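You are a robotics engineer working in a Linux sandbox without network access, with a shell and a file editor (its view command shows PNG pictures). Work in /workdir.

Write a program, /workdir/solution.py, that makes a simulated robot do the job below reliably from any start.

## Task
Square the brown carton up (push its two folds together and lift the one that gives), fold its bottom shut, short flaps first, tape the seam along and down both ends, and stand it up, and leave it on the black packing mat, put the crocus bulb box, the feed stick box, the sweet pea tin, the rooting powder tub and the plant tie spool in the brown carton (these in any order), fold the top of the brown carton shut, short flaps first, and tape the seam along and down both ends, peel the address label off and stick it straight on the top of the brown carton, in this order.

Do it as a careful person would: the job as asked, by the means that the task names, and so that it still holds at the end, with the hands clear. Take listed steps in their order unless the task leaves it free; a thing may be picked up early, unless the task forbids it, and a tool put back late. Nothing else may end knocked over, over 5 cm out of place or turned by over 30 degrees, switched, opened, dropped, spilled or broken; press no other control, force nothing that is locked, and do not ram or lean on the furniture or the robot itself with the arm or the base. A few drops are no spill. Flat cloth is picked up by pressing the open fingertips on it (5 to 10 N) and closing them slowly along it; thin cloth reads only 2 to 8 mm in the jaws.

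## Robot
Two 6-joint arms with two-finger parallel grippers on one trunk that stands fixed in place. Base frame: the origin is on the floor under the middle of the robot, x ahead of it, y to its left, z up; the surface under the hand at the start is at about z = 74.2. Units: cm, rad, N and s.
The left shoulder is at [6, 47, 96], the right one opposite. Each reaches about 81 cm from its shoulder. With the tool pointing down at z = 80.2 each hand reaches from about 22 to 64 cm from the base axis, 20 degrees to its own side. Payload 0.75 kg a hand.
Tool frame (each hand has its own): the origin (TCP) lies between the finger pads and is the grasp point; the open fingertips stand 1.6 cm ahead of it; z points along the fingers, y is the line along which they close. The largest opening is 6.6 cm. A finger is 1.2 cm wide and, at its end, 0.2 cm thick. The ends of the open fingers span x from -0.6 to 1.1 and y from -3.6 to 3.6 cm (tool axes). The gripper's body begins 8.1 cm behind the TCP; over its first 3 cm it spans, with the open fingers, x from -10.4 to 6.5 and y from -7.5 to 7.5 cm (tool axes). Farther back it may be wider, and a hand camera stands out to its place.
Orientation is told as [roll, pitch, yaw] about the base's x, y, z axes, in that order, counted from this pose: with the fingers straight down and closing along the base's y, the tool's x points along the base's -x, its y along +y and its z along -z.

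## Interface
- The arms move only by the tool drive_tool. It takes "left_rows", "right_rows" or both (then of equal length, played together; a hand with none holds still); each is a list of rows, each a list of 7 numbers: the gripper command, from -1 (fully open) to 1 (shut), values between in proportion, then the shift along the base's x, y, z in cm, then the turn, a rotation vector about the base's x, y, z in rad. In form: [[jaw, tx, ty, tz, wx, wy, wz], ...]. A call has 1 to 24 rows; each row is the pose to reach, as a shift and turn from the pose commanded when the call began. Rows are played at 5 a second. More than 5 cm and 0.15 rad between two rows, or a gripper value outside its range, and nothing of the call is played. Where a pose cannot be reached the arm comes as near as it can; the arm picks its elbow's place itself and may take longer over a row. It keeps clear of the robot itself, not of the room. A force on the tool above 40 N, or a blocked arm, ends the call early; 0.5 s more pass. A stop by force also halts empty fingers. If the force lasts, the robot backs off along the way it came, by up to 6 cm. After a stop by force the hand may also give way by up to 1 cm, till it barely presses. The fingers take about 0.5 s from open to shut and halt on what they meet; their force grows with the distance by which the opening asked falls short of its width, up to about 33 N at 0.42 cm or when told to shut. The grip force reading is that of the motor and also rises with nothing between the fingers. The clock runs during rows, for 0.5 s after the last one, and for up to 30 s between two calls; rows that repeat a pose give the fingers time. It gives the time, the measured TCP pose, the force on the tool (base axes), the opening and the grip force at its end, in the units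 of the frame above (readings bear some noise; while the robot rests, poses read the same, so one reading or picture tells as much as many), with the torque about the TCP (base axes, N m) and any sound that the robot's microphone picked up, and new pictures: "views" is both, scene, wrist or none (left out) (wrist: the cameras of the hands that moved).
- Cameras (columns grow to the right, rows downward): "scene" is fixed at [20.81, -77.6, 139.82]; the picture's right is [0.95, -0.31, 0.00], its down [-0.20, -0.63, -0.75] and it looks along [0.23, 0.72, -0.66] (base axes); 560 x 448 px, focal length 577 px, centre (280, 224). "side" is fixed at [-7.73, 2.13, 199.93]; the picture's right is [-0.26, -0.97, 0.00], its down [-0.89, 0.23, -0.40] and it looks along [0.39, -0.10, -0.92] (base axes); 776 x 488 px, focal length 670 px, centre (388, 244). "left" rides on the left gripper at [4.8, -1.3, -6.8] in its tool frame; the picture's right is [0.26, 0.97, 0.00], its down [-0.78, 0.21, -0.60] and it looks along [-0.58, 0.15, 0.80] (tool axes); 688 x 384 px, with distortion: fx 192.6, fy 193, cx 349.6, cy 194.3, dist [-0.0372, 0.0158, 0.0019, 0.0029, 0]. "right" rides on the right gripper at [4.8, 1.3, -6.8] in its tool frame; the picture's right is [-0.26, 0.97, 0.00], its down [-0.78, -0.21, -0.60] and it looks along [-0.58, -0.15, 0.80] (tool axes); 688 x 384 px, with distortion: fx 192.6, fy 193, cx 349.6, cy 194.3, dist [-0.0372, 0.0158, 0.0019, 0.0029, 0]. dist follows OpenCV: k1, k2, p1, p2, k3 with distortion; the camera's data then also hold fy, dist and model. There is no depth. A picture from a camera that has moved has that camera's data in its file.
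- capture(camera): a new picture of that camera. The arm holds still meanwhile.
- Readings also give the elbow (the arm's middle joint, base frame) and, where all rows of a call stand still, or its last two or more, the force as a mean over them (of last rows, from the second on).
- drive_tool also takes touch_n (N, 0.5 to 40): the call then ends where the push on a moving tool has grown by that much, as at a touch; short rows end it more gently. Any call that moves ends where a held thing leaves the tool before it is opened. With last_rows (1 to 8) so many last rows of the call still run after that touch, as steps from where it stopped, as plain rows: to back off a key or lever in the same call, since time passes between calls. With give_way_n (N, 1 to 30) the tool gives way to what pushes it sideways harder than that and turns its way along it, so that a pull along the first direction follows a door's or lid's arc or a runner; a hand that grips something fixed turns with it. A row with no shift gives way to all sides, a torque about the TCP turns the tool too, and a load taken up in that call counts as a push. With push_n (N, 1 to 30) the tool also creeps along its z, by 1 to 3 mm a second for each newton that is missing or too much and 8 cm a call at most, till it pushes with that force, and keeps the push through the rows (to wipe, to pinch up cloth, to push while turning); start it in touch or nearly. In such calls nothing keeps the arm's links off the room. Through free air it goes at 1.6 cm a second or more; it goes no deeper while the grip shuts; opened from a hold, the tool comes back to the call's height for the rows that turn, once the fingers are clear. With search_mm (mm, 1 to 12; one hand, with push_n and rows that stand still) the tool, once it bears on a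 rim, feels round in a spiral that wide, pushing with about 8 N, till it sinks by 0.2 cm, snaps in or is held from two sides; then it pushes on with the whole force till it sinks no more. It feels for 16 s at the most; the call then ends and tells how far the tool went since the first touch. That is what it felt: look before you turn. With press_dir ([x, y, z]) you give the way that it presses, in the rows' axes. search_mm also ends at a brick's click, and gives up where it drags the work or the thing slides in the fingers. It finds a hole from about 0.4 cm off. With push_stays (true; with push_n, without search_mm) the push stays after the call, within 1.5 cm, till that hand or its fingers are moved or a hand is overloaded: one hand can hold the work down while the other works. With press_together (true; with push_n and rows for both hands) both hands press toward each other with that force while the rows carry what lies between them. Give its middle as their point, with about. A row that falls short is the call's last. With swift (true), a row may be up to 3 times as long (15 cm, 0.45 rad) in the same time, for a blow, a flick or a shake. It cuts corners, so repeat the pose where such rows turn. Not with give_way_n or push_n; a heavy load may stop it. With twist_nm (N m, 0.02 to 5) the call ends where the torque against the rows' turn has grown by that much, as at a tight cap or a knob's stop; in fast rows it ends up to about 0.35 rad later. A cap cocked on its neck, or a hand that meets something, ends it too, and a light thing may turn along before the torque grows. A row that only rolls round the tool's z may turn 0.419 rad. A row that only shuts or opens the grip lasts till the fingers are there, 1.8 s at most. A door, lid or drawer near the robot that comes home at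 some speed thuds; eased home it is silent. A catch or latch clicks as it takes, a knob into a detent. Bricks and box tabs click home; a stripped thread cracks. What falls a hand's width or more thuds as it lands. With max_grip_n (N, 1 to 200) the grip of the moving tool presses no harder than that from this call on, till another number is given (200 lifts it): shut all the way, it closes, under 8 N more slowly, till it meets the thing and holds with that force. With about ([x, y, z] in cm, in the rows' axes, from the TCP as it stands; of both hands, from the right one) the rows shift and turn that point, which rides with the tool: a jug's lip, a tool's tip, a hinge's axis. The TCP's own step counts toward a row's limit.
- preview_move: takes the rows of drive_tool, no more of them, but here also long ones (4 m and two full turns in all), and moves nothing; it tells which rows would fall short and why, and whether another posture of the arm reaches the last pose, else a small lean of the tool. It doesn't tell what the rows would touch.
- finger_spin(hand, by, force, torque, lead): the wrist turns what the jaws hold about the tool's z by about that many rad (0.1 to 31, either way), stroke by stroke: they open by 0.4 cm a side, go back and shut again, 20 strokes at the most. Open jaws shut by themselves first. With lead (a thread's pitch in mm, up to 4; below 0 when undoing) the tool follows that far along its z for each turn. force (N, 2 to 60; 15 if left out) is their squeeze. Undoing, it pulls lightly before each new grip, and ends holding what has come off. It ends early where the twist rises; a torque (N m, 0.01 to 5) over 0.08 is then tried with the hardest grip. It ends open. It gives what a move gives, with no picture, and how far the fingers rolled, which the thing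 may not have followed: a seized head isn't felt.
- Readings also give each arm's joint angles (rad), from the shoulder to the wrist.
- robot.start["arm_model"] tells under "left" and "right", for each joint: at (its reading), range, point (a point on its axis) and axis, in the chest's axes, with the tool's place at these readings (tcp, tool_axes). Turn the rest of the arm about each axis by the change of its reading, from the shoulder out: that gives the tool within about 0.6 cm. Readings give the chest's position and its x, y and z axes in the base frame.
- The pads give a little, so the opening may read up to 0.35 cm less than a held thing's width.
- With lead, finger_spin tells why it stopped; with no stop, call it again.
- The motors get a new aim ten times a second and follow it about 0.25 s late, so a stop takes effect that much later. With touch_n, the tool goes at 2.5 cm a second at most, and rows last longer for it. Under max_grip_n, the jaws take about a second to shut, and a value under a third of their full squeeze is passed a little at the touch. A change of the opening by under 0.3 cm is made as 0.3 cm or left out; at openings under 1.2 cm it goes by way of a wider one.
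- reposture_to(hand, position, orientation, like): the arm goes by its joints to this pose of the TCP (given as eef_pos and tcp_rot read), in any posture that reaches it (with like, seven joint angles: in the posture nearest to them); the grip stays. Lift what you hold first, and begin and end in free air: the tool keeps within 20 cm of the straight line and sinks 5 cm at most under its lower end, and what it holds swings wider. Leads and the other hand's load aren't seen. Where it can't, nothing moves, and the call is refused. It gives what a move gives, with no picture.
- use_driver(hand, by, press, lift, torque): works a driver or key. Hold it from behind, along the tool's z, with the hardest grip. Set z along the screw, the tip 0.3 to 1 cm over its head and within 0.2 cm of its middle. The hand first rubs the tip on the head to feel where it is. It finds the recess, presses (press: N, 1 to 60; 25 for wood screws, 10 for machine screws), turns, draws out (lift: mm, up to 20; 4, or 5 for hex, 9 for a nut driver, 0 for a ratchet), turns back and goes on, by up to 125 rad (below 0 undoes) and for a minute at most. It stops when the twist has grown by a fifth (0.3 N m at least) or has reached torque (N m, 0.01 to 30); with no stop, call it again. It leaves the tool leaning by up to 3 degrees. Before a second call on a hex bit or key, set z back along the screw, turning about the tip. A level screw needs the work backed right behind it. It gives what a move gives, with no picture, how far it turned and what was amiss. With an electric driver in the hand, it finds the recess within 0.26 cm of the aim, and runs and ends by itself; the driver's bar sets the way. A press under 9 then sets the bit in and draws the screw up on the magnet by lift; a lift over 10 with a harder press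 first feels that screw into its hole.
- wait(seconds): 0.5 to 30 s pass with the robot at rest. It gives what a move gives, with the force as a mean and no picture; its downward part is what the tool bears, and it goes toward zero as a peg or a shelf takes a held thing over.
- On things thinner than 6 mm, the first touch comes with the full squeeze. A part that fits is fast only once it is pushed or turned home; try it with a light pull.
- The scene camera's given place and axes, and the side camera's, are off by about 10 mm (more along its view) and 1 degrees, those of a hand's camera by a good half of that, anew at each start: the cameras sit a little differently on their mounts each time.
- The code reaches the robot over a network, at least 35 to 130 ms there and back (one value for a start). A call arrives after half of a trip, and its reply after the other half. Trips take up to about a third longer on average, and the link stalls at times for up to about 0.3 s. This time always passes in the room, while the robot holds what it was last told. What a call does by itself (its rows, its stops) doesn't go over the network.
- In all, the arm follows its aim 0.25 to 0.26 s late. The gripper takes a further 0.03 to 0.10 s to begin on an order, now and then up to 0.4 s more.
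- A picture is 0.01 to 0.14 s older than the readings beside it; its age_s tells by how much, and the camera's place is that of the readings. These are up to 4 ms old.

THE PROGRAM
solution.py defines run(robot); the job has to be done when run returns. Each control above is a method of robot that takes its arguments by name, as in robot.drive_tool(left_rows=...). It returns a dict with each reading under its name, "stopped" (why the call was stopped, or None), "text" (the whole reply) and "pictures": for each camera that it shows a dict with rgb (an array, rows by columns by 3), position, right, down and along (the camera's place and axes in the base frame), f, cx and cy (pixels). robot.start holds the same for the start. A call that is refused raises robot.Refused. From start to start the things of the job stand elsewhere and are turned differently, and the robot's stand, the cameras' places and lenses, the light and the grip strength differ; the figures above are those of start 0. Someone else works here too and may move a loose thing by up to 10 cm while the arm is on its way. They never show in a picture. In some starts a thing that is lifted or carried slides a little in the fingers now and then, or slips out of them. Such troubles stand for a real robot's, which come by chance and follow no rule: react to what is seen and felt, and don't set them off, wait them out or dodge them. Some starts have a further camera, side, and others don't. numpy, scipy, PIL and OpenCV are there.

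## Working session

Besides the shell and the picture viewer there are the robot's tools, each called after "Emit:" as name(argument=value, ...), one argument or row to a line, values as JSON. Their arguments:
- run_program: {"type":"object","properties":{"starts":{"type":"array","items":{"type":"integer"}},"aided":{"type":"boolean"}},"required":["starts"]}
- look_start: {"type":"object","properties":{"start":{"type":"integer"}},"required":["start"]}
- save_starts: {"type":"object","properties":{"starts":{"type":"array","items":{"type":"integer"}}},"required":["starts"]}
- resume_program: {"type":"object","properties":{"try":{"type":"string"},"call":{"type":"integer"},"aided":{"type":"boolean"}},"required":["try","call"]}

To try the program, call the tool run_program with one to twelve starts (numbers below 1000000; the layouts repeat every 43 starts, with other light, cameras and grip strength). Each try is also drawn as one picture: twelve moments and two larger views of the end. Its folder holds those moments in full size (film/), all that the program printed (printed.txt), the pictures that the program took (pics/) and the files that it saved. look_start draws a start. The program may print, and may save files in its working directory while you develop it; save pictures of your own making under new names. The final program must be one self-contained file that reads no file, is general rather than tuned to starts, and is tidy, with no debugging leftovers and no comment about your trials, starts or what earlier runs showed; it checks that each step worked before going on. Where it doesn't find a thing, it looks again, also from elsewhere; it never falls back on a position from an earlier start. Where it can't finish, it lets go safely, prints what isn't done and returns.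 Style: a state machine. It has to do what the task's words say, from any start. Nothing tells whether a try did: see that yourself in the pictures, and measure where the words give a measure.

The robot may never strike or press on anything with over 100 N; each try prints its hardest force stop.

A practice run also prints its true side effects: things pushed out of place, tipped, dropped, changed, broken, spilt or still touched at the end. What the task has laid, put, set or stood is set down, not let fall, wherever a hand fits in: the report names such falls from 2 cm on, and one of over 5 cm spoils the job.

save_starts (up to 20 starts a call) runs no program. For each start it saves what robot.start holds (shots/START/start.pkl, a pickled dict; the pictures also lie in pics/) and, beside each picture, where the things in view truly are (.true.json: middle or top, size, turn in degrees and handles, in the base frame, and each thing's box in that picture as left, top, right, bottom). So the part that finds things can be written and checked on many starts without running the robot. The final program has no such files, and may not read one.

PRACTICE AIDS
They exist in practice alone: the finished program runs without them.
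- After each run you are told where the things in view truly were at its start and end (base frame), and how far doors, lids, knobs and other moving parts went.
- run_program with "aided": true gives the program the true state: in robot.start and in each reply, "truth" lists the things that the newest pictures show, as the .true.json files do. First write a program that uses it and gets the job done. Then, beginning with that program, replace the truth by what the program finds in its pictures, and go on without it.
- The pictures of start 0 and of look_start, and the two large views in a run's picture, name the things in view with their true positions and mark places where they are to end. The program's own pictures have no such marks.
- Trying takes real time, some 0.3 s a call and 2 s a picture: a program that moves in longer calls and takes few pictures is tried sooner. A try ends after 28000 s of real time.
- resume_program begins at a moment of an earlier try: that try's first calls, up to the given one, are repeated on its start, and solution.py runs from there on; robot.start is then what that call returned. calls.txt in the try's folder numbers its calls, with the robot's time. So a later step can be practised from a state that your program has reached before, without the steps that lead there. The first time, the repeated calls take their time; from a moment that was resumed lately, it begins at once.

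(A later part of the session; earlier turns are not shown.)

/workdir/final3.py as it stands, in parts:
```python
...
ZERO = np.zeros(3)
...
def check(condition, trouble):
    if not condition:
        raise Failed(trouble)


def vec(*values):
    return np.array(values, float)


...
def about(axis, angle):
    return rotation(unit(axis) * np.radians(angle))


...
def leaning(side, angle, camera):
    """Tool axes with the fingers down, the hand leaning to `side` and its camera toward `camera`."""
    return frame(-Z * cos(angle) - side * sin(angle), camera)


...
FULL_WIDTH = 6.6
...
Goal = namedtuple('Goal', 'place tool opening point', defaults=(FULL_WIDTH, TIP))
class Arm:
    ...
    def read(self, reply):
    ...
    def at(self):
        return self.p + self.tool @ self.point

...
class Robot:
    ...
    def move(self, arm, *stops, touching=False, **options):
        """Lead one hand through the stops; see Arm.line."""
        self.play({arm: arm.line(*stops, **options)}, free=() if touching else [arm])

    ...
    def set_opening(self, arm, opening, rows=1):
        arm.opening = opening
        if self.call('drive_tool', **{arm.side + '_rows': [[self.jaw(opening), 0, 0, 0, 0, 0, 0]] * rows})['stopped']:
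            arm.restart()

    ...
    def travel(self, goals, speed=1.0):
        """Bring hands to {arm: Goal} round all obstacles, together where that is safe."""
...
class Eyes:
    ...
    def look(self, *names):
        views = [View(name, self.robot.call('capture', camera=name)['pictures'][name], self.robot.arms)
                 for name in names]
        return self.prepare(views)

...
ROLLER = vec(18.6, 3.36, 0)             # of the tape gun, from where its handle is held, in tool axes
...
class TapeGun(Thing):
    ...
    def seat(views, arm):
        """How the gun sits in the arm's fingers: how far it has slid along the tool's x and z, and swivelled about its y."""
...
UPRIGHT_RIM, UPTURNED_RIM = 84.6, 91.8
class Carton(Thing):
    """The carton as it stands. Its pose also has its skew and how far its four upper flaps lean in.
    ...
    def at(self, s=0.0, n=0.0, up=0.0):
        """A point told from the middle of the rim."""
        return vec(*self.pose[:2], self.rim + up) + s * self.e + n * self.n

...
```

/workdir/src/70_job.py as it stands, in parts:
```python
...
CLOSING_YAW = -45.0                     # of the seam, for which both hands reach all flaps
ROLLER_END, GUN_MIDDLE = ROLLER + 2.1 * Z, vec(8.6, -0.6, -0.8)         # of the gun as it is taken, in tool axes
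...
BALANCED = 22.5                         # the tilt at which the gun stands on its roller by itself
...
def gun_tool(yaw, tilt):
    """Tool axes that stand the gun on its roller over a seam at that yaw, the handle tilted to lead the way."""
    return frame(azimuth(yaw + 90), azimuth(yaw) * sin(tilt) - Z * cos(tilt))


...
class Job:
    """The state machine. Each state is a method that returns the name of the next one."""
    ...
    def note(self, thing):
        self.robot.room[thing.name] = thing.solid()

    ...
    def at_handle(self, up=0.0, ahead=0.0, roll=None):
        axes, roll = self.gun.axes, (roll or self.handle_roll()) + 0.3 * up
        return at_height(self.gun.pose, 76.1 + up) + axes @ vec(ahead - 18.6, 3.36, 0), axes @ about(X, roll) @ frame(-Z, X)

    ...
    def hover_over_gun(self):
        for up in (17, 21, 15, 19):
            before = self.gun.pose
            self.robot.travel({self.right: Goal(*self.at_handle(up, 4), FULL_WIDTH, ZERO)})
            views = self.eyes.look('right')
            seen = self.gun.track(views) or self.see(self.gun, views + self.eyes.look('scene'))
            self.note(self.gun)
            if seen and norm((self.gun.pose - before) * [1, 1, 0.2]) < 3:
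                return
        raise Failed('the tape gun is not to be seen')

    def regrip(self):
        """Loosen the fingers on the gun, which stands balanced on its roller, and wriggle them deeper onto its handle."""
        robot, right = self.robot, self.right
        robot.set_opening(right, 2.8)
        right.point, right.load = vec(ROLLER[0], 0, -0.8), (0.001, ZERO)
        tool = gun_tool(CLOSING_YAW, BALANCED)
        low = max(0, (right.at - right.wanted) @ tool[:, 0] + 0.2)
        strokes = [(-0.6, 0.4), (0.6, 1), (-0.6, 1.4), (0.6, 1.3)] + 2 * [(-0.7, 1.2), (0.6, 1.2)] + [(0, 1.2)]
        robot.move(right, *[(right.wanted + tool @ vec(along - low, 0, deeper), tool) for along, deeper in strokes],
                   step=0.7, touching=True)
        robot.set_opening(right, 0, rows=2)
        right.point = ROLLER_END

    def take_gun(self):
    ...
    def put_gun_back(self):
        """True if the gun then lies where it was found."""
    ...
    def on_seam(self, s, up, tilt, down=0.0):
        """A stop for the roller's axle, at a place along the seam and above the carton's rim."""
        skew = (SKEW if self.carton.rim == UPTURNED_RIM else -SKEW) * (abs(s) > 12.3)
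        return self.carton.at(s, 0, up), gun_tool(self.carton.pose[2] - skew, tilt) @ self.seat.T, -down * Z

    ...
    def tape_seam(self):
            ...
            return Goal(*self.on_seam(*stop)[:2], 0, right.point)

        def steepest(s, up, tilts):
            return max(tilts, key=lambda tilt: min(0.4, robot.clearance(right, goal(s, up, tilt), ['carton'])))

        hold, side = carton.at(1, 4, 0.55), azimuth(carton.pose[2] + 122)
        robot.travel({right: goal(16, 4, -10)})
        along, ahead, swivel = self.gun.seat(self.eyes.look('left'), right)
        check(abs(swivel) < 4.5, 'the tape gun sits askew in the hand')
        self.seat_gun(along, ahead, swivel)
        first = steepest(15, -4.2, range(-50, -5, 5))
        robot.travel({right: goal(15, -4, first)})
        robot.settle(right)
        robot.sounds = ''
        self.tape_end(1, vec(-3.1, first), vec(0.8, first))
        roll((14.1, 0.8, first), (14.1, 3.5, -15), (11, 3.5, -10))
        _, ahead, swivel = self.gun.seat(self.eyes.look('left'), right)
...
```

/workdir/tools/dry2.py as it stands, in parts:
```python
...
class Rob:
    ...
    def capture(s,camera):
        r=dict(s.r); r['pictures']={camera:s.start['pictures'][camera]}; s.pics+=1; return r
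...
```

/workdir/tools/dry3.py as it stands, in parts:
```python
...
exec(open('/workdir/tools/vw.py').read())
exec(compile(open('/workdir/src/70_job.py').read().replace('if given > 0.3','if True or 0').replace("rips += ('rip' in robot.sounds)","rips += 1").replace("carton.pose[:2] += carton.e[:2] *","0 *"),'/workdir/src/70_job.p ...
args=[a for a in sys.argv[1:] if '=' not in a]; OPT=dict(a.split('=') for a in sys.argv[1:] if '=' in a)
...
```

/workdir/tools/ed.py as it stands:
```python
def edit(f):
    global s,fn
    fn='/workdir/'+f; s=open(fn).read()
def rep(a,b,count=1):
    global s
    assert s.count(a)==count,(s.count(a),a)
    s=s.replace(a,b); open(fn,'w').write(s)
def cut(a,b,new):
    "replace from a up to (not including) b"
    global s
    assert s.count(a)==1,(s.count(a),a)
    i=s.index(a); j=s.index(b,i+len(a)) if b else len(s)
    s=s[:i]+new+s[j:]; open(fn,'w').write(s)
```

```bash
cd /workdir; cat > tmp/e.py <<'EOF'
exec(open('tools/ed.py').read()); edit('src/70_job.py')
rep("self.robot.travel({self.right: Goal(*self.at_handle(up, 4), FULL_WIDTH, ZERO)})","self.robot.travel({self.right: Goal(*self.at_handle(up, min(4, 76 - before[0])), FULL_WIDTH, ZERO)})")
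EOF
python3 tmp/e.py
cat > tmp/guns.py <<'EOF'


def ih(tag):
    LINK.capture(camera='right') if tag=='b' else None; g=T('red tape gun'); R=JOB.right
    if not g: return print('#',tag,'-',end=' ')
    h=(vec(*g['handles'][0])-R.p)@R.tool; c=(vec(*g['centre'])-R.p)@R.tool; d=c-h
    print('#%s x%.1f z%.1f L%.1f'%(tag,h[0],h[2],np.degrees((d[2]-0.23)/9.35)),'w%.2f'%R.width if tag in ('b','UP','LOOK') else '',end=' ')
VARIANTS=[(2.8,4,1.2,0),(2.8,4,1.2,2.5),(3.3,4,1.2,1.5),(3.6,4,1.2,1),(3.0,4,1.2,2.5),(2.8,0,1.2,2.5)]
def regrip(self):
    robot, right = self.robot, self.right
    opening,extra,depth,lean=VARIANTS[self.k]
    print('#V%d'%self.k,end=' '); ih('b')
    robot.set_opening(right, opening)
    right.point, right.load = vec(ROLLER[0], 0, -0.8), (0.001, ZERO)
    tool = gun_tool(CLOSING_YAW, BALANCED)
    low = max(0, (right.at - right.wanted) @ tool[:, 0] + 0.2)
    start = right.wanted - tool @ right.point
    right.point = ZERO
    strokes=[(-0.6, 0.4), (0.6, 1), (-0.6, 1.4), (0.6, 1.3)]+[(-0.7,1.2),(0.6,1.2)]*(extra//2)
    robot.move(right, *[(start + tool @ vec(along - low, 0, deeper*depth/1.2), tool) for along, deeper in strokes],
               (start + tool @ vec(-low, 0, depth), tool @ about(Y, lean)), step=0.7, touching=True)
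    ih('w')
    robot.set_opening(right, 0, rows=2)
    right.point = ROLLER_END
Job.regrip=regrip
def x_guns(self):
    robot,left,right=self.robot,self.left,self.right
    c=self.carton=Carton(UPRIGHT_RIM,(*self.spot[:2],CLOSING_YAW-3,-2.5,90,90,90,90))
    robot.travel({left:Goal(c.at(-5,0,4),leaning(-c.e,48,-Z))}); robot.move(left,(c.at(-5,0,0.55),)); self.note(c)
    for self.k in range(len(VARIANTS)):
        try:
            self.take_gun(); ih('UP')
            robot.travel({right:Goal(*self.on_seam(16,4,-10)[:2],0,right.point)})
            r=self.gun.seat(self.eyes.look('left'),right); LINK.capture(camera='right'); ih('LOOK'); print('seen x%.1f z%.1f L%.1f'%(r[0],r[1],-r[2]))
        except Failed as e: print('\n#fail',e)
        for _ in range(2):
            with suppress(Failed):
                if self.in_hand: self.put_gun_back()
    return 'done'
_sv=Job.survey
def survey(self):
    _sv(self); return 'x_guns'
Job.survey=survey
EOF
./mk SIDE=1 QUIET=2 tmp/guns.py
```

```text
(no output)
```

Emit:
run_program(
  starts=[158,164,146,150,156,143],
  aided=true,
)

```text
start 158: the program ran to its end; ended at 328 s after 186 calls; force stops 0; side effects: none; picture: runs/216_start158/film.png
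truly, at the start (base frame, cm): brown carton middle [38.5, -4.5, 74.4], turned -90.0 degrees; black packing mat top [38.5, -12.0, 74.2], turned 90.0 degrees; crocus bulb box middle [30.5, 13.3, 76.1], turned -5.0 degrees; brown carton inside top [34.0, -4.5, 82.0], turned -90.0 degrees; feed stick box middle [45.8, 27.0, 75.2], turned -102.0 degrees; sweet pea tin middle [32.6, 25.3, 75.1], turned -45.0 degrees; rooting powder tub middle [57.2, 12.5, 76.0], turned 71.0 degrees; plant tie spool middle [56.3, -8.6, 76.0], turned -112.0 degrees; address label middle [61.5, -22.0, 81.5], turned -90.0 degrees; cream windowsill pot middle [41.0, -79.0, 79.0], turned -75.0 degrees; brown carton left bottom flap middle [30.0, -1.0, 75.0], turned to 0.0 degrees (shut 90.0, open 0.0); brown carton left wall middle [38.5, -1.0, 75.0], turned to 2.0 degrees (shut 90.0, open 0.0); slate windowsill pot middle [40.5, -93.0, 79.0], turned -75.0 degrees; terracotta windowsill pot middle [55.0, -79.0, 79.0], turned -75.0 degrees; brown carton front bottom flap middle [29.6, -4.5, 74.4], turned to 0.0 degrees (shut 90.0, open 0.0); brown carton left top flap middle [47.0, -1.0, 75.0], turned to 0.0 degrees (shut 90.0, open 0.0)
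truly, at the end (base frame, cm): brown carton middle [38.5, -4.5, 74.4], turned -90.0 degrees; black packing mat top [38.5, -12.0, 74.2], turned 90.0 degrees; crocus bulb box middle [30.5, 13.3, 76.1], turned -5.0 degrees; brown carton inside top [34.0, -4.5, 82.0], turned -90.0 degrees; feed stick box middle [45.8, 27.0, 75.2], turned -102.0 degrees; sweet pea tin middle [32.6, 25.3, 75.1], turned -45.0 degrees; rooting powder tub middle [57.2, 12.5, 76.0], turned 71.0 degrees; plant tie spool middle [56.3, -8.6, 76.0], turned -112.0 degrees; address label middle [61.5, -22.0, 81.5], turned -90.0 degrees; brown carton front bottom flap middle [29.6, -4.5, 74.4], turned to 0.0 degrees (shut 90.0, open 0.0); brown carton left bottom flap middle [30.0, -1.0, 75.0], turned to 0.0 degrees (shut 90.0, open 0.0); brown carton left wall middle [38.5, -1.0, 75.0], turned to 2.0 degrees (shut 90.0, open 0.0); red tape gun middle [42.9, -41.3, 76.9], turned 5.0 degrees; brown carton back bottom flap middle [29.6, -19.5, 75.3], turned to 0.0 degrees (shut 90.0, open 0.0); brown carton back wall middle [38.5, -19.5, 75.3], turned to 178.0 degrees (shut 90.0, open 0.0); brown carton left top flap middle [47.0, -1.0, 75.0], turned to 0.0 degrees (shut 90.0, open 0.0)
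truly, parts that move: brown carton left bottom flap turns from 90 (shut) to 0 (open) degrees: 0 at the start, 0 to 0 on the way, 0 at the end; brown carton left wall turns from 90 (shut) to 0 (open) degrees: 2 at the start, 2 to 2 on the way, 2 at the end; brown carton front bottom flap turns from 90 (shut) to 0 (open) degrees: 0 at the start, 0 to 0 on the way, 0 at the end; brown carton left top flap turns from 90 (shut) to 0 (open) degrees: 0 at the start, 0 to 0 on the way, 0 at the end; brown carton back wall turns from 90 (shut) to 0 (open) degrees: 178 at the start, 178 to 178 on the way, 178 at the end; brown carton back bottom flap turns from 90 (shut) to 0 (open) degrees: 0 at the start, 0 to 0 on the way, 0 at the end; brown carton right bottom flap turns from 90 (shut) to 0 (open) degrees: -0 at the start, -0 to -0 on the way, -0 at the end; brown carton right wall turns from 90 (shut) to 0 (open) degrees: 2 at the start, 2 to 2 on the way, 2 at the end
20:43:10 end #186 t327 real 288

start 164: the program ran to its end; ended at 331 s after 187 calls; force stops 0; side effects: none; picture: runs/216_start164/film.png
truly, at the start (base frame, cm): brown carton middle [38.5, -9.5, 74.4], turned -90.0 degrees; black packing mat top [38.5, -17.0, 74.2], turned 90.0 degrees; crocus bulb box middle [28.7, 16.4, 76.0], turned 95.0 degrees; brown carton inside top [34.0, -9.5, 82.0], turned -90.0 degrees; feed stick box middle [40.2, 19.4, 75.2], turned 121.0 degrees; sweet pea tin middle [56.1, 15.5, 75.1], turned 17.0 degrees; rooting powder tub middle [38.5, 8.1, 76.0], turned 107.0 degrees; plant tie spool middle [52.1, 7.9, 76.0], turned 3.0 degrees; address label middle [61.5, -27.0, 81.5], turned -90.0 degrees; brown carton left bottom flap middle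 [30.0, -6.0, 75.0], turned to 0.0 degrees (shut 90.0, open 0.0); brown carton front bottom flap middle [29.6, -9.5, 74.4], turned to 0.0 degrees (shut 90.0, open 0.0); brown carton left wall middle [38.5, -6.0, 75.0], turned to 2.0 degrees (shut 90.0, open 0.0); brown carton back bottom flap middle [29.6, -24.5, 75.3], turned to 0.0 degrees (shut 90.0, open 0.0); brown carton back wall middle [38.5, -24.5, 75.3], turned to 178.0 degrees (shut 90.0, open 0.0); hanging planter middle [57.0, 31.0, 121.1], turned 90.0 degrees; brown carton left top flap middle [47.0, -6.0, 75.0], turned to 0.0 degrees (shut 90.0, open 0.0)
truly, at the end (base frame, cm): black packing mat top [38.5, -17.0, 74.2], turned 90.0 degrees; crocus bulb box middle [28.7, 16.4, 76.0], turned 95.0 degrees; brown carton inside top [34.0, -9.5, 82.0], turned -90.0 degrees; feed stick box middle [40.2, 19.4, 75.2], turned 121.0 degrees; sweet pea tin middle [56.1, 15.5, 75.1], turned 17.0 degrees; rooting powder tub middle [38.5, 8.1, 76.0], turned 107.0 degrees; plant tie spool middle [52.1, 7.9, 76.0], turned 3.0 degrees; address label middle [61.5, -27.0, 81.5], turned -90.0 degrees; brown carton left bottom flap middle [30.0, -6.0, 75.0], turned to 0.0 degrees (shut 90.0, open 0.0); brown carton left wall middle [38.5, -6.0, 75.0], turned to 2.0 degrees (shut 90.0, open 0.0); brown carton front bottom flap middle [29.6, -9.5, 74.4], turned to 0.0 degrees (shut 90.0, open 0.0); red tape gun middle [42.9, -45.6, 76.9], turned 4.0 degrees; brown carton left top flap middle [47.0, -6.0, 75.0], turned to 0.0 degrees (shut 90.0, open 0.0); brown carton front top flap middle [47.4, -9.5, 74.4], turned to 0.0 degrees (shut 90.0, open 0.0); brown carton back bottom flap middle [29.6, -24.5, 75.3], turned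 to 0.0 degrees (shut 90.0, open 0.0); brown carton back wall middle [38.5, -24.5, 75.3], turned to 178.0 degrees (shut 90.0, open 0.0)
truly, parts that move: brown carton left bottom flap turns from 90 (shut) to 0 (open) degrees: 0 at the start, 0 to 0 on the way, 0 at the end; brown carton front bottom flap turns from 90 (shut) to 0 (open) degrees: 0 at the start, 0 to 0 on the way, 0 at the end; brown carton left wall turns from 90 (shut) to 0 (open) degrees: 2 at the start, 2 to 2 on the way, 2 at the end; brown carton back bottom flap turns from 90 (shut) to 0 (open) degrees: 0 at the start, 0 to 0 on the way, 0 at the end; brown carton back wall turns from 90 (shut) to 0 (open) degrees: 178 at the start, 178 to 178 on the way, 178 at the end; brown carton left top flap turns from 90 (shut) to 0 (open) degrees: 0 at the start, 0 to 0 on the way, 0 at the end; brown carton right bottom flap turns from 90 (shut) to 0 (open) degrees: -0 at the start, -0 to -0 on the way, -0 at the end; brown carton right wall turns from 90 (shut) to 0 (open) degrees: 2 at the start, 2 to 2 on the way, 2 at the end
20:43:35 end #187 t331 real 273

start 146: the program ran to its end; ended at 320 s after 182 calls; force stops 0; side effects: none; picture: runs/216_start146/film.png
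truly, at the start (base frame, cm): brown carton middle [43.5, -14.5, 74.4], turned -90.0 degrees; black packing mat top [43.5, -22.0, 74.2], turned 90.0 degrees; crocus bulb box middle [36.0, 7.0, 76.0], turned -87.0 degrees; brown carton inside top [39.0, -14.5, 82.0], turned -90.0 degrees; feed stick box middle [44.6, 16.6, 75.2], turned 74.0 degrees; sweet pea tin middle [60.1, 10.6, 75.1], turned 23.0 degrees; rooting powder tub middle [37.4, 16.3, 76.0], turned 176.0 degrees; plant tie spool middle [48.0, 5.6, 76.0], turned 43.0 degrees; address label middle [66.5, -32.0, 81.5], turned -90.0 degrees; hanging planter middle [62.0, 26.0, 121.1], turned 90.0 degrees; brown carton left bottom flap middle [35.0, -11.0, 75.0], turned to 0.0 degrees (shut 90.0, open 0.0); brown carton front bottom flap middle [34.6, -14.5, 74.4], turned to 0.0 degrees (shut 90.0, open 0.0); brown carton back bottom flap middle [34.6, -29.5, 75.3], turned to 0.0 degrees (shut 90.0, open 0.0); brown carton left wall middle [43.5, -11.0, 75.0], turned to 2.0 degrees (shut 90.0, open 0.0); brown carton back wall middle [43.5, -29.5, 75.3], turned to 178.0 degrees (shut 90.0, open 0.0); brown carton left top flap middle [52.0, -11.0, 75.0], turned to 0.0 degrees (shut 90.0, open 0.0)
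truly, at the end (base frame, cm): brown carton middle [43.5, -14.5, 74.4], turned -90.0 degrees; black packing mat top [43.5, -22.0, 74.2], turned 90.0 degrees; crocus bulb box middle [36.0, 7.0, 76.0], turned -87.0 degrees; brown carton inside top [39.0, -14.5, 82.0], turned -90.0 degrees; feed stick box middle [44.6, 16.6, 75.2], turned 74.0 degrees; sweet pea tin middle [60.1, 10.6, 75.1], turned 23.0 degrees; rooting powder tub middle [37.4, 16.3, 76.0], turned 176.0 degrees; plant tie spool middle [48.0, 5.6, 76.0], turned 43.0 degrees; address label middle [66.5, -32.0, 81.5], turned -90.0 degrees; brown carton left bottom flap middle [35.0, -11.0, 75.0], turned to 0.0 degrees (shut 90.0, open 0.0); brown carton front bottom flap middle [34.6, -14.5, 74.4], turned to 0.0 degrees (shut 90.0, open 0.0); brown carton left wall middle [43.5, -11.0, 75.0], turned to 2.0 degrees (shut 90.0, open 0.0); red tape gun middle [48.0, -51.0, 76.9], turned 4.0 degrees; brown carton left top flap middle [52.0, -11.0, 75.0], turned to 0.0 degrees (shut 90.0, open 0.0); brown carton front top flap middle [52.4, -14.5, 74.4], turned to 0.0 degrees (shut 90.0, open 0.0); brown carton back bottom flap middle [34.6, -29.5, 75.3], turned to 0.0 degrees (shut 90.0, open 0.0)
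truly, parts that move: brown carton left bottom flap turns from 90 (shut) to 0 (open) degrees: 0 at the start, 0 to 0 on the way, 0 at the end; brown carton front bottom flap turns from 90 (shut) to 0 (open) degrees: 0 at the start, 0 to 0 on the way, 0 at the end; brown carton back bottom flap turns from 90 (shut) to 0 (open) degrees: 0 at the start, 0 to 0 on the way, 0 at the end; brown carton left wall turns from 90 (shut) to 0 (open) degrees: 2 at the start, 2 to 2 on the way, 2 at the end; brown carton back wall turns from 90 (shut) to 0 (open) degrees: 178 at the start, 178 to 178 on the way, 178 at the end; brown carton left top flap turns from 90 (shut) to 0 (open) degrees: 0 at the start, 0 to 0 on the way, 0 at the end; brown carton back top flap turns from 90 (shut) to 0 (open) degrees: 0 at the start, 0 to 0 on the way, 0 at the end; brown carton front top flap turns from 90 (shut) to 0 (open) degrees: 0 at the start, 0 to 0 on the way, 0 at the end
20:43:10 end #182 t320 real 290

start 150: the program ran to its end; ended at 317 s after 182 calls; force stops 0; side effects: none; picture: runs/216_start150/film.png
truly, at the start (base frame, cm): brown carton middle [38.5, 0.5, 74.4], turned -90.0 degrees; black packing mat top [38.5, -7.0, 74.2], turned 90.0 degrees; crocus bulb box middle [33.4, 27.2, 76.0], turned -89.0 degrees; brown carton inside top [34.0, 0.5, 82.0], turned -90.0 degrees; feed stick box middle [42.5, 24.8, 75.2], turned -70.0 degrees; sweet pea tin middle [54.4, 19.2, 75.1], turned -37.0 degrees; rooting powder tub middle [56.6, 27.4, 76.0], turned -85.0 degrees; plant tie spool middle [56.5, 3.4, 76.0], turned 29.0 degrees; address label middle [61.5, -17.0, 81.5], turned -90.0 degrees; brown carton back bottom flap middle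 [29.6, -14.5, 75.3], turned to 0.0 degrees (shut 90.0, open 0.0); brown carton back wall middle [38.5, -14.5, 75.3], turned to 178.0 degrees (shut 90.0, open 0.0); brown carton left wall middle [38.5, 4.0, 75.0], turned to 2.0 degrees (shut 90.0, open 0.0); brown carton front bottom flap middle [29.6, 0.5, 74.4], turned to 0.0 degrees (shut 90.0, open 0.0); brown carton left bottom flap middle [30.0, 4.0, 75.0], turned to 0.0 degrees (shut 90.0, open 0.0); hanging planter middle [57.0, 41.0, 121.1], turned 90.0 degrees; brown carton back top flap middle [47.4, -14.5, 75.3], turned to 0.0 degrees (shut 90.0, open 0.0)
truly, at the end (base frame, cm): brown carton middle [38.5, 0.5, 74.4], turned -90.0 degrees; black packing mat top [38.5, -7.0, 74.2], turned 90.0 degrees; crocus bulb box middle [33.4, 27.2, 76.0], turned -89.0 degrees; brown carton inside top [34.0, 0.5, 82.0], turned -90.0 degrees; feed stick box middle [42.5, 24.8, 75.2], turned -70.0 degrees; sweet pea tin middle [54.4, 19.2, 75.1], turned -37.0 degrees; rooting powder tub middle [56.6, 27.4, 76.0], turned -85.0 degrees; plant tie spool middle [56.5, 3.4, 76.0], turned 29.0 degrees; address label middle [61.5, -17.0, 81.5], turned -90.0 degrees; brown carton front bottom flap middle [29.6, 0.5, 74.4], turned to 0.0 degrees (shut 90.0, open 0.0); brown carton back bottom flap middle [29.6, -14.5, 75.3], turned to 0.0 degrees (shut 90.0, open 0.0); brown carton left bottom flap middle [30.0, 4.0, 75.0], turned to 0.0 degrees (shut 90.0, open 0.0); brown carton back wall middle [38.5, -14.5, 75.3], turned to 178.0 degrees (shut 90.0, open 0.0); brown carton left wall middle [38.5, 4.0, 75.0], turned to 2.0 degrees (shut 90.0, open 0.0); red tape gun middle [43.0, -36.0, 76.9], turned 5.0 degrees; brown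 carton right bottom flap middle [30.0, -18.0, 74.6], turned to -0.0 degrees (shut 90.0, open 0.0)
truly, parts that move: brown carton back bottom flap turns from 90 (shut) to 0 (open) degrees: 0 at the start, 0 to 0 on the way, 0 at the end; brown carton back wall turns from 90 (shut) to 0 (open) degrees: 178 at the start, 178 to 178 on the way, 178 at the end; brown carton left wall turns from 90 (shut) to 0 (open) degrees: 2 at the start, 2 to 2 on the way, 2 at the end; brown carton front bottom flap turns from 90 (shut) to 0 (open) degrees: 0 at the start, 0 to 0 on the way, 0 at the end; brown carton left bottom flap turns from 90 (shut) to 0 (open) degrees: 0 at the start, 0 to 0 on the way, 0 at the end; brown carton back top flap turns from 90 (shut) to 0 (open) degrees: 0 at the start, 0 to 0 on the way, 0 at the end; brown carton left top flap turns from 90 (shut) to 0 (open) degrees: 0 at the start, 0 to 0 on the way, 0 at the end; brown carton right bottom flap turns from 90 (shut) to 0 (open) degrees: -0 at the start, -0 to -0 on the way, -0 at the end
20:43:10 end #182 t317 real 282

start 156: the program ran to its end; ended at 340 s after 183 calls; force stops 0; side effects: none; picture: runs/216_start156/film.png
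truly, at the start (base frame, cm): brown carton middle [38.2, -14.9, 74.4], turned -71.0 degrees; black packing mat top [43.5, -17.0, 74.2], turned 90.0 degrees; crocus bulb box middle [35.9, 15.7, 76.0], turned -67.0 degrees; brown carton inside top [33.9, -16.4, 82.0], turned -71.0 degrees; feed stick box middle [50.1, 12.9, 75.2], turned -98.0 degrees; sweet pea tin middle [51.0, 26.1, 75.1], turned -5.0 degrees; rooting powder tub middle [61.7, -13.3, 76.0], turned 176.0 degrees; plant tie spool middle [62.1, -4.2, 76.0], turned 126.0 degrees; address label middle [64.9, -27.9, 81.5], turned -102.0 degrees; brown carton left wall middle [37.0, -11.6, 75.0], turned to 2.0 degrees (shut 90.0, open 0.0); brown carton left top flap middle [45.0, -8.8, 75.0], turned to 0.0 degrees (shut 90.0, open 0.0); brown carton left bottom flap middle [29.0, -14.4, 75.0], turned to 0.0 degrees (shut 90.0, open 0.0); brown carton front bottom flap middle [29.8, -17.8, 74.4], turned to 0.0 degrees (shut 90.0, open 0.0); brown carton front top flap middle [46.6, -12.0, 74.4], turned to 0.0 degrees (shut 90.0, open 0.0); brown carton back bottom flap middle [34.7, -32.0, 75.3], turned to 0.0 degrees (shut 90.0, open 0.0); hanging planter middle [62.0, 31.0, 121.1], turned 90.0 degrees
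truly, at the end (base frame, cm): brown carton middle [38.2, -14.9, 74.4], turned -71.0 degrees; black packing mat top [43.5, -17.0, 74.2], turned 90.0 degrees; crocus bulb box middle [35.9, 15.7, 76.0], turned -67.0 degrees; brown carton inside top [33.9, -16.4, 82.0], turned -71.0 degrees; feed stick box middle [50.1, 12.9, 75.2], turned -98.0 degrees; sweet pea tin middle [51.0, 26.1, 75.1], turned -5.0 degrees; rooting powder tub middle [61.7, -13.3, 76.0], turned 176.0 degrees; plant tie spool middle [62.1, -4.2, 76.0], turned 126.0 degrees; address label middle [64.9, -27.9, 81.5], turned -102.0 degrees; brown carton left wall middle [37.0, -11.6, 75.0], turned to 2.0 degrees (shut 90.0, open 0.0); brown carton left top flap middle [45.0, -8.8, 75.0], turned to 0.0 degrees (shut 90.0, open 0.0); brown carton left bottom flap middle [29.0, -14.4, 75.0], turned to 0.0 degrees (shut 90.0, open 0.0); red tape gun middle [54.9, -46.4, 76.9], turned -1.0 degrees; brown carton front top flap middle [46.6, -12.0, 74.4], turned to 0.0 degrees (shut 90.0, open 0.0); brown carton front bottom flap middle [29.8, -17.8, 74.4], turned to 0.0 degrees (shut 90.0, open 0.0); brown carton right wall middle [44.2, -32.4, 74.6], turned to 2.0 degrees (shut 90.0, open 0.0)
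truly, parts that move: brown carton left wall turns from 90 (shut) to 0 (open) degrees: 2 at the start, 2 to 2 on the way, 2 at the end; brown carton left top flap turns from 90 (shut) to 0 (open) degrees: 0 at the start, 0 to 0 on the way, 0 at the end; brown carton left bottom flap turns from 90 (shut) to 0 (open) degrees: 0 at the start, 0 to 0 on the way, 0 at the end; brown carton front bottom flap turns from 90 (shut) to 0 (open) degrees: 0 at the start, 0 to 0 on the way, 0 at the end; brown carton front top flap turns from 90 (shut) to 0 (open) degrees: 0 at the start, 0 to 0 on the way, 0 at the end; brown carton back bottom flap turns from 90 (shut) to 0 (open) degrees: 0 at the start, 0 to 0 on the way, 0 at the end; brown carton back wall turns from 90 (shut) to 0 (open) degrees: 178 at the start, 178 to 178 on the way, 178 at the end; brown carton right bottom flap turns from 90 (shut) to 0 (open) degrees: -0 at the start, -0 to -0 on the way, -0 at the end
20:43:10 end #183 t340 real 294

start 143: the program ran to its end; ended at 330 s after 183 calls; force stops 0; side effects: none; picture: runs/216_start143/film.png
truly, at the start (base frame, cm): brown carton middle [43.5, -9.5, 74.4], turned -90.0 degrees; black packing mat top [43.5, -17.0, 74.2], turned 90.0 degrees; crocus bulb box middle [32.5, 18.8, 76.0], turned -115.0 degrees; brown carton inside top [39.0, -9.5, 82.0], turned -90.0 degrees; feed stick box middle [45.0, 12.5, 75.2], turned -87.0 degrees; sweet pea tin middle [53.0, 8.1, 75.2], turned -117.0 degrees; rooting powder tub middle [64.0, -10.7, 76.0], turned -69.0 degrees; plant tie spool middle [61.9, 14.8, 76.0], turned -19.0 degrees; address label middle [66.5, -27.0, 81.5], turned -90.0 degrees; brown carton front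 bottom flap middle [34.6, -9.5, 74.4], turned to 0.0 degrees (shut 90.0, open 0.0); brown carton left bottom flap middle [35.0, -6.0, 75.0], turned to 0.0 degrees (shut 90.0, open 0.0); brown carton back bottom flap middle [34.6, -24.5, 75.3], turned to 0.0 degrees (shut 90.0, open 0.0); brown carton right bottom flap middle [35.0, -28.0, 74.6], turned to -0.0 degrees (shut 90.0, open 0.0); brown carton left wall middle [43.5, -6.0, 75.0], turned to 2.0 degrees (shut 90.0, open 0.0); brown carton back wall middle [43.5, -24.5, 75.3], turned to 178.0 degrees (shut 90.0, open 0.0); brown carton right wall middle [43.5, -28.0, 74.6], turned to 2.0 degrees (shut 90.0, open 0.0)
truly, at the end (base frame, cm): black packing mat top [43.5, -17.0, 74.2], turned 90.0 degrees; crocus bulb box middle [32.5, 18.8, 76.0], turned -115.0 degrees; brown carton inside top [39.0, -9.5, 82.0], turned -90.0 degrees; feed stick box middle [45.0, 12.5, 75.2], turned -87.0 degrees; sweet pea tin middle [53.0, 8.1, 75.2], turned -117.0 degrees; rooting powder tub middle [64.0, -10.7, 76.0], turned -69.0 degrees; plant tie spool middle [61.9, 14.8, 76.0], turned -19.0 degrees; address label middle [66.5, -27.0, 81.5], turned -90.0 degrees; brown carton left bottom flap middle [35.0, -6.0, 75.0], turned to 0.0 degrees (shut 90.0, open 0.0); brown carton front bottom flap middle [34.6, -9.5, 74.4], turned to 0.0 degrees (shut 90.0, open 0.0); brown carton left wall middle [43.5, -6.0, 75.0], turned to 2.0 degrees (shut 90.0, open 0.0); red tape gun middle [47.5, -46.5, 76.9], turned 5.0 degrees; brown carton left top flap middle [52.0, -6.0, 75.0], turned to 0.0 degrees (shut 90.0, open 0.0); brown carton front top flap middle [52.4, -9.5, 74.4], turned to 0.0 degrees (shut 90.0, open 0.0);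 brown carton back bottom flap middle [34.6, -24.5, 75.3], turned to 0.0 degrees (shut 90.0, open 0.0); brown carton back wall middle [43.5, -24.5, 75.3], turned to 178.0 degrees (shut 90.0, open 0.0)
truly, parts that move: brown carton front bottom flap turns from 90 (shut) to 0 (open) degrees: 0 at the start, 0 to 0 on the way, 0 at the end; brown carton left bottom flap turns from 90 (shut) to 0 (open) degrees: 0 at the start, 0 to 0 on the way, 0 at the end; brown carton back bottom flap turns from 90 (shut) to 0 (open) degrees: 0 at the start, 0 to 0 on the way, 0 at the end; brown carton right bottom flap turns from 90 (shut) to 0 (open) degrees: -0 at the start, -0 to -0 on the way, -0 at the end; brown carton left wall turns from 90 (shut) to 0 (open) degrees: 2 at the start, 2 to 2 on the way, 2 at the end; brown carton back wall turns from 90 (shut) to 0 (open) degrees: 178 at the start, 178 to 178 on the way, 178 at the end; brown carton right wall turns from 90 (shut) to 0 (open) degrees: 2 at the start, 2 to 2 on the way, 2 at the end; brown carton back top flap turns from 90 (shut) to 0 (open) degrees: 0 at the start, 0 to 0 on the way, 0 at the end
20:43:35 end #183 t330 real 271
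```

```bash
cd /workdir; for k in 0 1 2 3 4 5; do grep -hE "#V$k" runs/216_start*/log.txt | cut -c1-200; done; grep -E "fail|STOP|Trace" runs/216_start*/log.txt
```

```text
#V0 #b x-4.8 z-0.2 L-0.0 w2.17 #w x-4.7 z-1.4 L-1.4  #UP x-4.6 z-1.5 L-0.8 w1.80 #LOOK x-4.3 z-1.7 L-1.6 w1.80 seen x-0.0 z-2.4 L-0.8
#V0 #b x-4.5 z-0.3 L-0.1 w2.19 #w x-4.6 z-1.2 L-2.6  #UP x-4.5 z-1.3 L-2.7 w1.87 #LOOK x-4.4 z-1.3 L-3.1 w1.87 seen x-0.2 z-1.6 L-3.0
#V0 #b x-4.8 z-1.1 L-0.2 w2.19 #w x-4.6 z-1.0 L-2.6  #UP x-4.5 z-1.2 L-1.2 w2.16 #LOOK x-4.5 z-1.1 L-1.1 w2.16 seen x-0.2 z-1.0 L-0.5
#V0 #b x-4.7 z-1.1 L-0.7 w2.18 #w x-5.2 z-0.7 L-4.5  #UP x-5.1 z-1.0 L-0.8 w2.18 #LOOK x-5.0 z-1.0 L-0.8 w2.18 seen x-0.6 z-0.8 L0.4
#V0 #b x-4.5 z-1.5 L-0.6 w2.08 #w x-4.6 z-1.7 L-4.6  #UP x-4.5 z-1.7 L-4.9 w1.91 #LOOK x-4.3 z-1.6 L-5.1 w1.91 seen x0.0 z-1.4 L-4.2
#V0 #b x-4.5 z-1.7 L-0.8 w2.07 #w x-4.5 z-2.1 L-4.7  #UP x-4.5 z-2.1 L-5.7 w1.88 #LOOK x-4.2 z-2.0 L-5.0 w1.88 seen x0.0 z-2.0 L-5.7
#V1 #b x-5.0 z-0.1 L0.9 w2.20 #w x-4.8 z-0.9 L0.8  #UP x-4.6 z-0.9 L1.3 w1.92 #LOOK x-4.3 z-1.2 L0.8 w1.92 seen x-0.1 z-1.7 L1.4
#V1 #b x-5.0 z-0.4 L-0.3 w2.18 #w x-4.5 z-1.6 L0.0  #UP x-4.4 z-1.7 L1.2 w1.85 #LOOK x-4.0 z-2.0 L2.4 w1.84 seen x0.0 z-1.9 L2.6
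#V1 #b x-4.5 z-1.1 L-1.2 w2.16 #w x-4.5 z-1.9 L0.0  #UP x-4.3 z-2.0 L1.0 w1.89 #LOOK x-4.3 z-1.9 L1.3 w1.89 seen x-0.1 z-1.7 L0.9
#V1 #b x-4.4 z-1.2 L0.2 w2.11 #w x-4.4 z-2.1 L-1.7  #UP x-4.3 z-2.1 L-0.6 w1.83 #LOOK x-4.3 z-2.1 L-0.4 w1.83 seen x0.0 z-1.9 L-0.8
#V1 #b x-4.6 z-1.6 L-0.2 w2.11 #w x-4.5 z-1.9 L-2.3  #UP x-4.3 z-2.0 L-2.3 w1.88 #LOOK x-4.2 z-2.0 L-2.6 w1.88 seen x0.0 z-1.5 L-1.1
#V1 #b x-4.3 z-1.7 L-1.0 w2.06 #w x-3.9 z-1.8 L-4.9  #UP x-4.0 z-1.9 L-4.5 w1.88 #LOOK x-3.4 z-2.4 L-0.8 w1.84 seen x0.0 z-1.9 L0.3
#V2 #b x-5.0 z-0.1 L1.3 w2.20 #w x-5.2 z-0.2 L-0.3  #UP x-5.0 z-0.4 L1.1 w2.17 #LOOK x-4.8 z-0.7 L0.7 w2.17 seen x-0.4 z-1.2 L1.1
#V2 #b x-4.5 z-0.9 L1.0 w2.07 #w x-4.6 z-1.7 L-0.1  #UP x-4.4 z-1.8 L1.0 w1.84 #LOOK x-4.2 z-2.0 L1.0 w1.84 seen x-0.0 z-2.0 L0.5
#V2 #b x-4.6 z-1.1 L-0.3 w2.16 #w x-4.5 z-2.0 L-0.8  #UP x-4.4 z-1.9 L-1.3 w1.86 #LOOK x-4.3 z-1.9 L-1.1 w1.86 seen x-0.1 z-1.8 L-0.9
#V2 #b x-4.4 z-1.3 L-0.1 w2.07 #w x-4.3 z-2.7 L-0.4  #UP x-4.2 z-2.9 L1.6 w1.76 #LOOK x-4.1 z-3.0 L2.2 w1.76 seen x0.0 z-2.5 L2.1
#V2 #b x-4.6 z-1.5 L-0.4 w2.08 #w x-4.6 z-2.3 L-2.0  #UP x-4.5 z-2.1 L-2.6 w1.88 #LOOK x-4.3 z-2.2 L-1.7 w1.88 seen x0.0 z-1.9 L-2.4
#V2 #b x-4.5 z-1.7 L-0.6 w2.07 #w x-4.4 z-2.6 L-1.6  #UP x-4.1 z-2.7 L-0.7 w1.81 #LOOK x-3.9 z-2.6 L-0.5 w1.81 seen x0.0 z-2.2 L-0.4
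#V3 #b x-4.8 z-0.2 L-0.4 w2.17 #w x-4.6 z-2.1 L-0.6  #UP x-4.4 z-2.2 L0.2 w1.67 #LOOK x-4.2 z-2.5 L-0.6 w1.67 seen x0.0 z-3.1 L-0.1
#V3 #b x-4.6 z-0.8 L1.3 w2.16 #w x-4.6 z-1.8 L-0.0  #UP x-4.3 z-1.8 L0.3 w1.84 #LOOK x-4.2 z-1.9 L-0.3 w1.84 seen x-0.0 z-2.0 L0.1
#V3 #b x-4.5 z-1.2 L0.2 w2.16 #w x-4.6 z-1.8 L-1.2  #UP x-4.4 z-1.7 L-1.8 w1.89 #LOOK x-4.4 z-1.8 L-0.9 w1.89 seen x-0.2 z-1.7 L-0.5
#V3 #b x-5.1 z-1.0 L0.2 w2.18 #w x-4.6 z-1.8 L-1.8  #UP x-4.0 z-2.5 L6.1 w1.87 #LOOK x-3.9 z-2.7 L6.7 w1.87 seen x0.0 z-1.8 L7.5
#V3 #b x-4.5 z-1.5 L-0.3 w2.08 #w x-4.6 z-2.3 L-2.2  #UP x-4.4 z-2.2 L-2.8 w1.85 #LOOK x-4.2 z-2.2 L-3.1 w1.85 seen x0.0 z-1.8 L-3.0
#V3 #b x-4.3 z-1.6 L-1.0 w2.06 #w x-4.5 z-2.2 L-2.9  #UP x-4.3 z-2.3 L-2.4 w1.84 #LOOK x-4.1 z-2.3 L-2.0 w1.83 seen x0.0 z-1.9 L-2.6
#V4 #b x-4.7 z-0.1 L-0.0 w2.17 #w x-4.6 z-1.7 L1.0  #UP x-4.4 z-2.0 L3.3 w1.77 #LOOK x-4.1 z-2.3 L3.4 w1.77 seen x0.0 z-2.6 L3.7
#V4 #b x-4.6 z-0.7 L-0.4 w2.07 #w x-4.5 z-1.7 L0.2  #UP x-4.3 z-1.7 L0.3 w1.84 #LOOK x-4.2 z-1.9 L-0.1 w1.84 seen x-0.1 z-2.1 L-0.4
#V4 #b x-4.5 z-1.1 L-0.2 w2.09 #w x-4.5 z-2.3 L0.4  #UP x-4.3 z-2.3 L1.1 w1.84 #LOOK x-4.2 z-2.3 L1.0 w1.84 seen x-0.1 z-2.0 L0.6
#V4 #b x-4.5 z-1.2 L0.5 w2.15 #w x-4.4 z-2.8 L0.7  #UP x-4.1 z-3.2 L4.6 w1.72 #LOOK x-4.0 z-3.2 L4.5 w1.72 seen x0.0 z-2.6 L4.2
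#V4 #b x-4.6 z-1.5 L-0.8 w2.08 #w x-4.4 z-2.6 L-1.0  #UP x-4.4 z-2.6 L-0.9 w1.82 #LOOK x-4.1 z-2.6 L-0.8 w1.82 seen x0.0 z-2.0 L-0.8
#V4 #b x-4.4 z-1.7 L-0.7 w2.06 #w x-4.4 z-2.2 L-1.7  #UP x-4.3 z-2.3 L-1.4 w1.84 #LOOK x-4.1 z-2.2 L-1.6 w1.84 seen x0.0 z-1.8 L-1.1
#V5 #b x-5.0 z-0.2 L1.3 w2.20 #w x-4.8 z-0.8 L0.1  #UP x-4.7 z-0.9 L0.5 w2.01 #LOOK x-4.4 z-1.2 L0.1 w2.01 seen x-0.1 z-1.7 L0.7
#V5 #b x-4.5 z-0.7 L0.3 w2.09 #w x-4.5 z-1.6 L-0.4  #UP x-4.4 z-1.7 L0.2 w1.85 #LOOK x-4.3 z-1.7 L-0.2 w1.85 seen x-0.1 z-1.9 L-0.3
#V5 #b x-4.6 z-1.1 L-0.6 w2.19 #w x-4.5 z-1.8 L-2.3  #UP x-4.4 z-1.9 L-1.9 w1.86 #LOOK x-4.4 z-1.9 L-1.7 w1.86 seen x-0.2 z-1.8 L-1.8
#V5 #b x-4.4 z-1.2 L-0.5 w2.07 #w x-4.5 z-2.2 L0.1  #UP x-4.2 z-2.6 L4.3 w2.38 #LOOK x-4.0 z-2.9 L6.6 w2.38 seen x0.0 z-2.1 L5.9
#V5 #b x-4.6 z-1.5 L-0.3 w2.15 #w x-4.7 z-1.5 L-2.3  #UP x-4.6 z-1.5 L-2.0 w2.05 #LOOK x-4.3 z-1.6 L-2.0 w2.01 seen x-0.1 z-1.2 L-1.9
#V5 #b x-4.4 z-1.7 L-1.0 w2.04 #w x-4.4 z-2.3 L-2.4  #UP x-4.2 z-2.3 L-1.5 w1.84 #LOOK x-4.1 z-2.3 L-1.2 w1.84 seen x0.0 z-1.8 L-1.2
```

```bash
cd /workdir; cat > tmp/e.py <<'EOF'
exec(open('tools/ed.py').read()); edit('src/70_job.py')
cut('''        robot.set_opening(right, 2.8)
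''','''        robot.set_opening(right, 0, rows=2)
        right.point = ROLLER_END
''','''        robot.set_opening(right, 3.2)
        right.point, right.load = vec(ROLLER[0], 0, -0.8), (0.001, ZERO)
        tool = gun_tool(CLOSING_YAW, BALANCED)
        low = max(0, (right.at - right.wanted) @ tool[:, 0] + 0.2)
        start, right.point = right.wanted - tool @ (right.point + low * X), ZERO
        strokes = [(-0.6, 0.4), (0.6, 1), (-0.6, 1.4), (0.6, 1.3)] + 2 * [(-0.7, 1.2), (0.6, 1.2)]
        robot.move(right, *[(start + tool @ vec(along, 0, deeper), tool) for along, deeper in strokes],
                   (start + 1.2 * tool[:, 2], tool @ about(Y, 1.6)), step=0.7, touching=True)      # the gun has leant over
''')
rep("check(abs(swivel) < 4.5, 'the tape gun sits askew in the hand')","check(abs(swivel) < 4.5 + self.attempt / 2, 'the tape gun sits askew in the hand')")
EOF
python3 tmp/e.py; grep -n -A16 "def regrip" src/70_job.py; grep -H -B3 -A2 REACH runs/2[01]*/log.txt | cut -c1-260 | tail -40
```

```text
748:    def regrip(self):
749-        """Loosen the fingers on the gun, which stands balanced on its roller, and wriggle them deeper onto its handle."""
750-        robot, right = self.robot, self.right
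751-        robot.set_opening(right, 3.2)
752-        right.point, right.load = vec(ROLLER[0], 0, -0.8), (0.001, ZERO)
753-        tool = gun_tool(CLOSING_YAW, BALANCED)
754-        low = max(0, (right.at - right.wanted) @ tool[:, 0] + 0.2)
755-        start, right.point = right.wanted - tool @ (right.point + low * X), ZERO
756-        strokes = [(-0.6, 0.4), (0.6, 1), (-0.6, 1.4), (0.6, 1.3)] + 2 * [(-0.7, 1.2), (0.6, 1.2)]
757-        robot.move(right, *[(start + tool @ vec(along, 0, deeper), tool) for along, deeper in strokes],
758-                   (start + 1.2 * tool[:, 2], tool @ about(Y, 1.6)), step=0.7, touching=True)      # the gun has leant over
759-        robot.set_opening(right, 0, rows=2)
760-        right.point = ROLLER_END
761-
762-    def take_gun(self):
763-        robot, right = self.robot, self.right
764-        self.bend_right_wrist(-1)
runs/200_start62/log.txt-#647 over r [ 0.  -0.1 -0.1] w0.00 
runs/200_start62/log.txt-#648 see label [ 64.2 -22.7   0.3] q0.8 moved 9.7 None
runs/200_start62/log.txt-#650 laid r [ 0.  -0.1 -0. ] w0.00 
runs/200_start62/log.txt:  #655 REACH right row 1 (row 1: the arm would meet the robot's body; short by 0.6 cm and 0.0 rad)
runs/200_start62/log.txt-put_label_on: an arm was stopped (out of reach)
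runs/200_start62/log.txt-#676 see label [ 66.6 -20.8  15.6] q0.7 moved 12.3 None
--
runs/200_start78/log.txt-#645 over r [ 0.1 -0.  -0.1] w0.00 
runs/200_start78/log.txt-#646 see label [ 63.9 -27.1  -1. ] q0.0 moved 2.0 None
runs/200_start78/log.txt-#648 laid r [-0.  -0.1 -0. ] w0.00 
runs/200_start78/log.txt:  #652 REACH right row 8 (row 8: the arm would meet the robot's body; short by 0.3 cm and 0.0 rad)
runs/200_start78/log.txt-put_label_on: an arm was stopped (out of reach)
runs/200_start78/log.txt-#673 see label [ 66.5 -14.8  -2.2] q0.6 moved 12.5 None
--
runs/200_start86/log.txt-#702 over r [-0.  -0.1 -0.1] w0.00 
runs/200_start86/log.txt-#703 see label [ 64.7 -33.3   0. ] q0.2 moved 3.5 None
runs/200_start86/log.txt-#705 laid r [ 0.1 -0.1 -0.1] w0.00 
runs/200_start86/log.txt:  #710 REACH right row 1 (row 1: the arm would meet the robot's body; short by 0.4 cm and 0.0 rad)
runs/200_start86/log.txt-put_label_on: an arm was stopped (out of reach)
runs/200_start86/log.txt-#732 see label [ 71.2 -20.1 -23.3] q0.6 moved 14.5 None
```

```bash
cd /workdir; python3 - <<'EOF'
import os,re
for run in ('215_start164','209_start150','209_start151','215_start160'):
    L=[l.split() for l in open('runs/%s/calls.txt'%run)]
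    pics=sorted((int(f.split('_')[0]),f.split('_')[1][:-4]) for f in os.listdir('runs/%s/pics'%run) if f.endswith('png') and not f.startswith('000'))
    caps=[i for i,l in enumerate(L) if l[3]=='capture']
    assert len(caps)==len(pics),(len(caps),len(pics))
    name=dict(zip(caps,pics)); out=''; t=0
    for i,l in enumerate(L):
        dt=float(l[1])-t; t=float(l[1])
        out+= '[%s%d]'%(name[i][1][0].upper() if name[i][1]!='side' else 'D',name[i][0]) if i in name else ('R' if l[3].startswith('rep') else 'W' if l[3]=='wait' else str(min(9,int(round(dt)))))
    print(run); 
    for m in re.finditer(r'\[R\d+\]\d+\[L\d+\]\d[^R]*\[R\d+\]',out):
        if 'S' not in m.group(0) and len(m.group(0))>30: print('   ',m.group(0))
EOF
```

```text
215_start164
    [R205]221116214112[L220]2121121621112[R235]
    [R279]221116224112[L293]311211111111215[L310]332551252111111216211742622112[R344]
    [R451]1111217221111242[L469]1111114111115[L483][R484]
    [R489]2111111621111246[L507]11111162111116[L522][R523]
    [R528]111112171211111244[L548]111121311111113[L564][R565]
    [R570]111112162211111246[L589]111121511111113[L606][R607]
    [R690]221115214113[L703]3111111111111213[L720]322551152111113121261521112[R749]
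    [R795]221115214113[L808]1211221621112[R822]
    [R865]221115214113[L878]2211221522112[R892]
    [R935]221116214113[L948]2221221621112[R962]
    [R1004]221115214113[L1017]3112111111111213[L1034]32255125211111315212611521112[R1065]
209_start150
    [R155]221115223112[L170]41111111111111215[L189]3225511521111111121521162521212[R225]
    [R302]11111217211111243[L321]111213111115[L335][R336]
    [R341]11111216211111244[L360]111111511111115[L377][R378]
    [R383]11111217211111244[L402]1111214112113[L416][R417]
    [R422]111121722111245[L439]111121511112114[L455][R456]
    [R522]2225213112[L533]4111111111111215[L551]32255115211111113121251521112[R582]
    [R608]221115213112[L621]41211111111215[L636]3225511521111111315222611521112[R670]
209_start151
    [R188]221116213113[L203]41211111111111215[L222]3225511521111111216221731521112[R257]
    [R385]111111171211111243[L405]11112161111115[L421][R422]
    [R427]21111217221121245[L446]11111215111113[L461][R462]
    [R467]1111732111249[L482]111112161111114[L498][R499]
    [R566]2216213113[L577]2211231621112[R592]
    [R618]221115213113[L631]511111111111111215[L651]3226151152111111131222611521212[R684]
    [R710]22116213113[L722]411111111111214[L738]322551152111111315212611521112[R770]
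215_start160
    [R76]11111115111121144[L98]111111131111113[L116][R117]
    [R247]221115224112[L261]311111111111111215[L281]222551152111111215211721521112[R315]
    [R390]111112161211121243[L410]1111213111115[L424][R425]
    [R430]1112161211121244[L448]111111131111115[L464][R465]
    [R470]11112171211111243[L489]11121211111113[L504][R505]
    [R510]1111217121111244[L528]1111111411111113[L545][R546]
    [R627]221125214112[L640]3111111111111111215[L661]322551152111111316212611521112[R693]
    [R779]22125214112[L791]31111111111111215[L809]322551152111111233333121261521212[R845]
    [R887]221115214112[L900]31121111111111215[L918]322551152111111344444162121261521112[R956]
    [R1001]221115214112[L1014]31111111111111215[L1032]322551252111111341521261521112[R1064]
```

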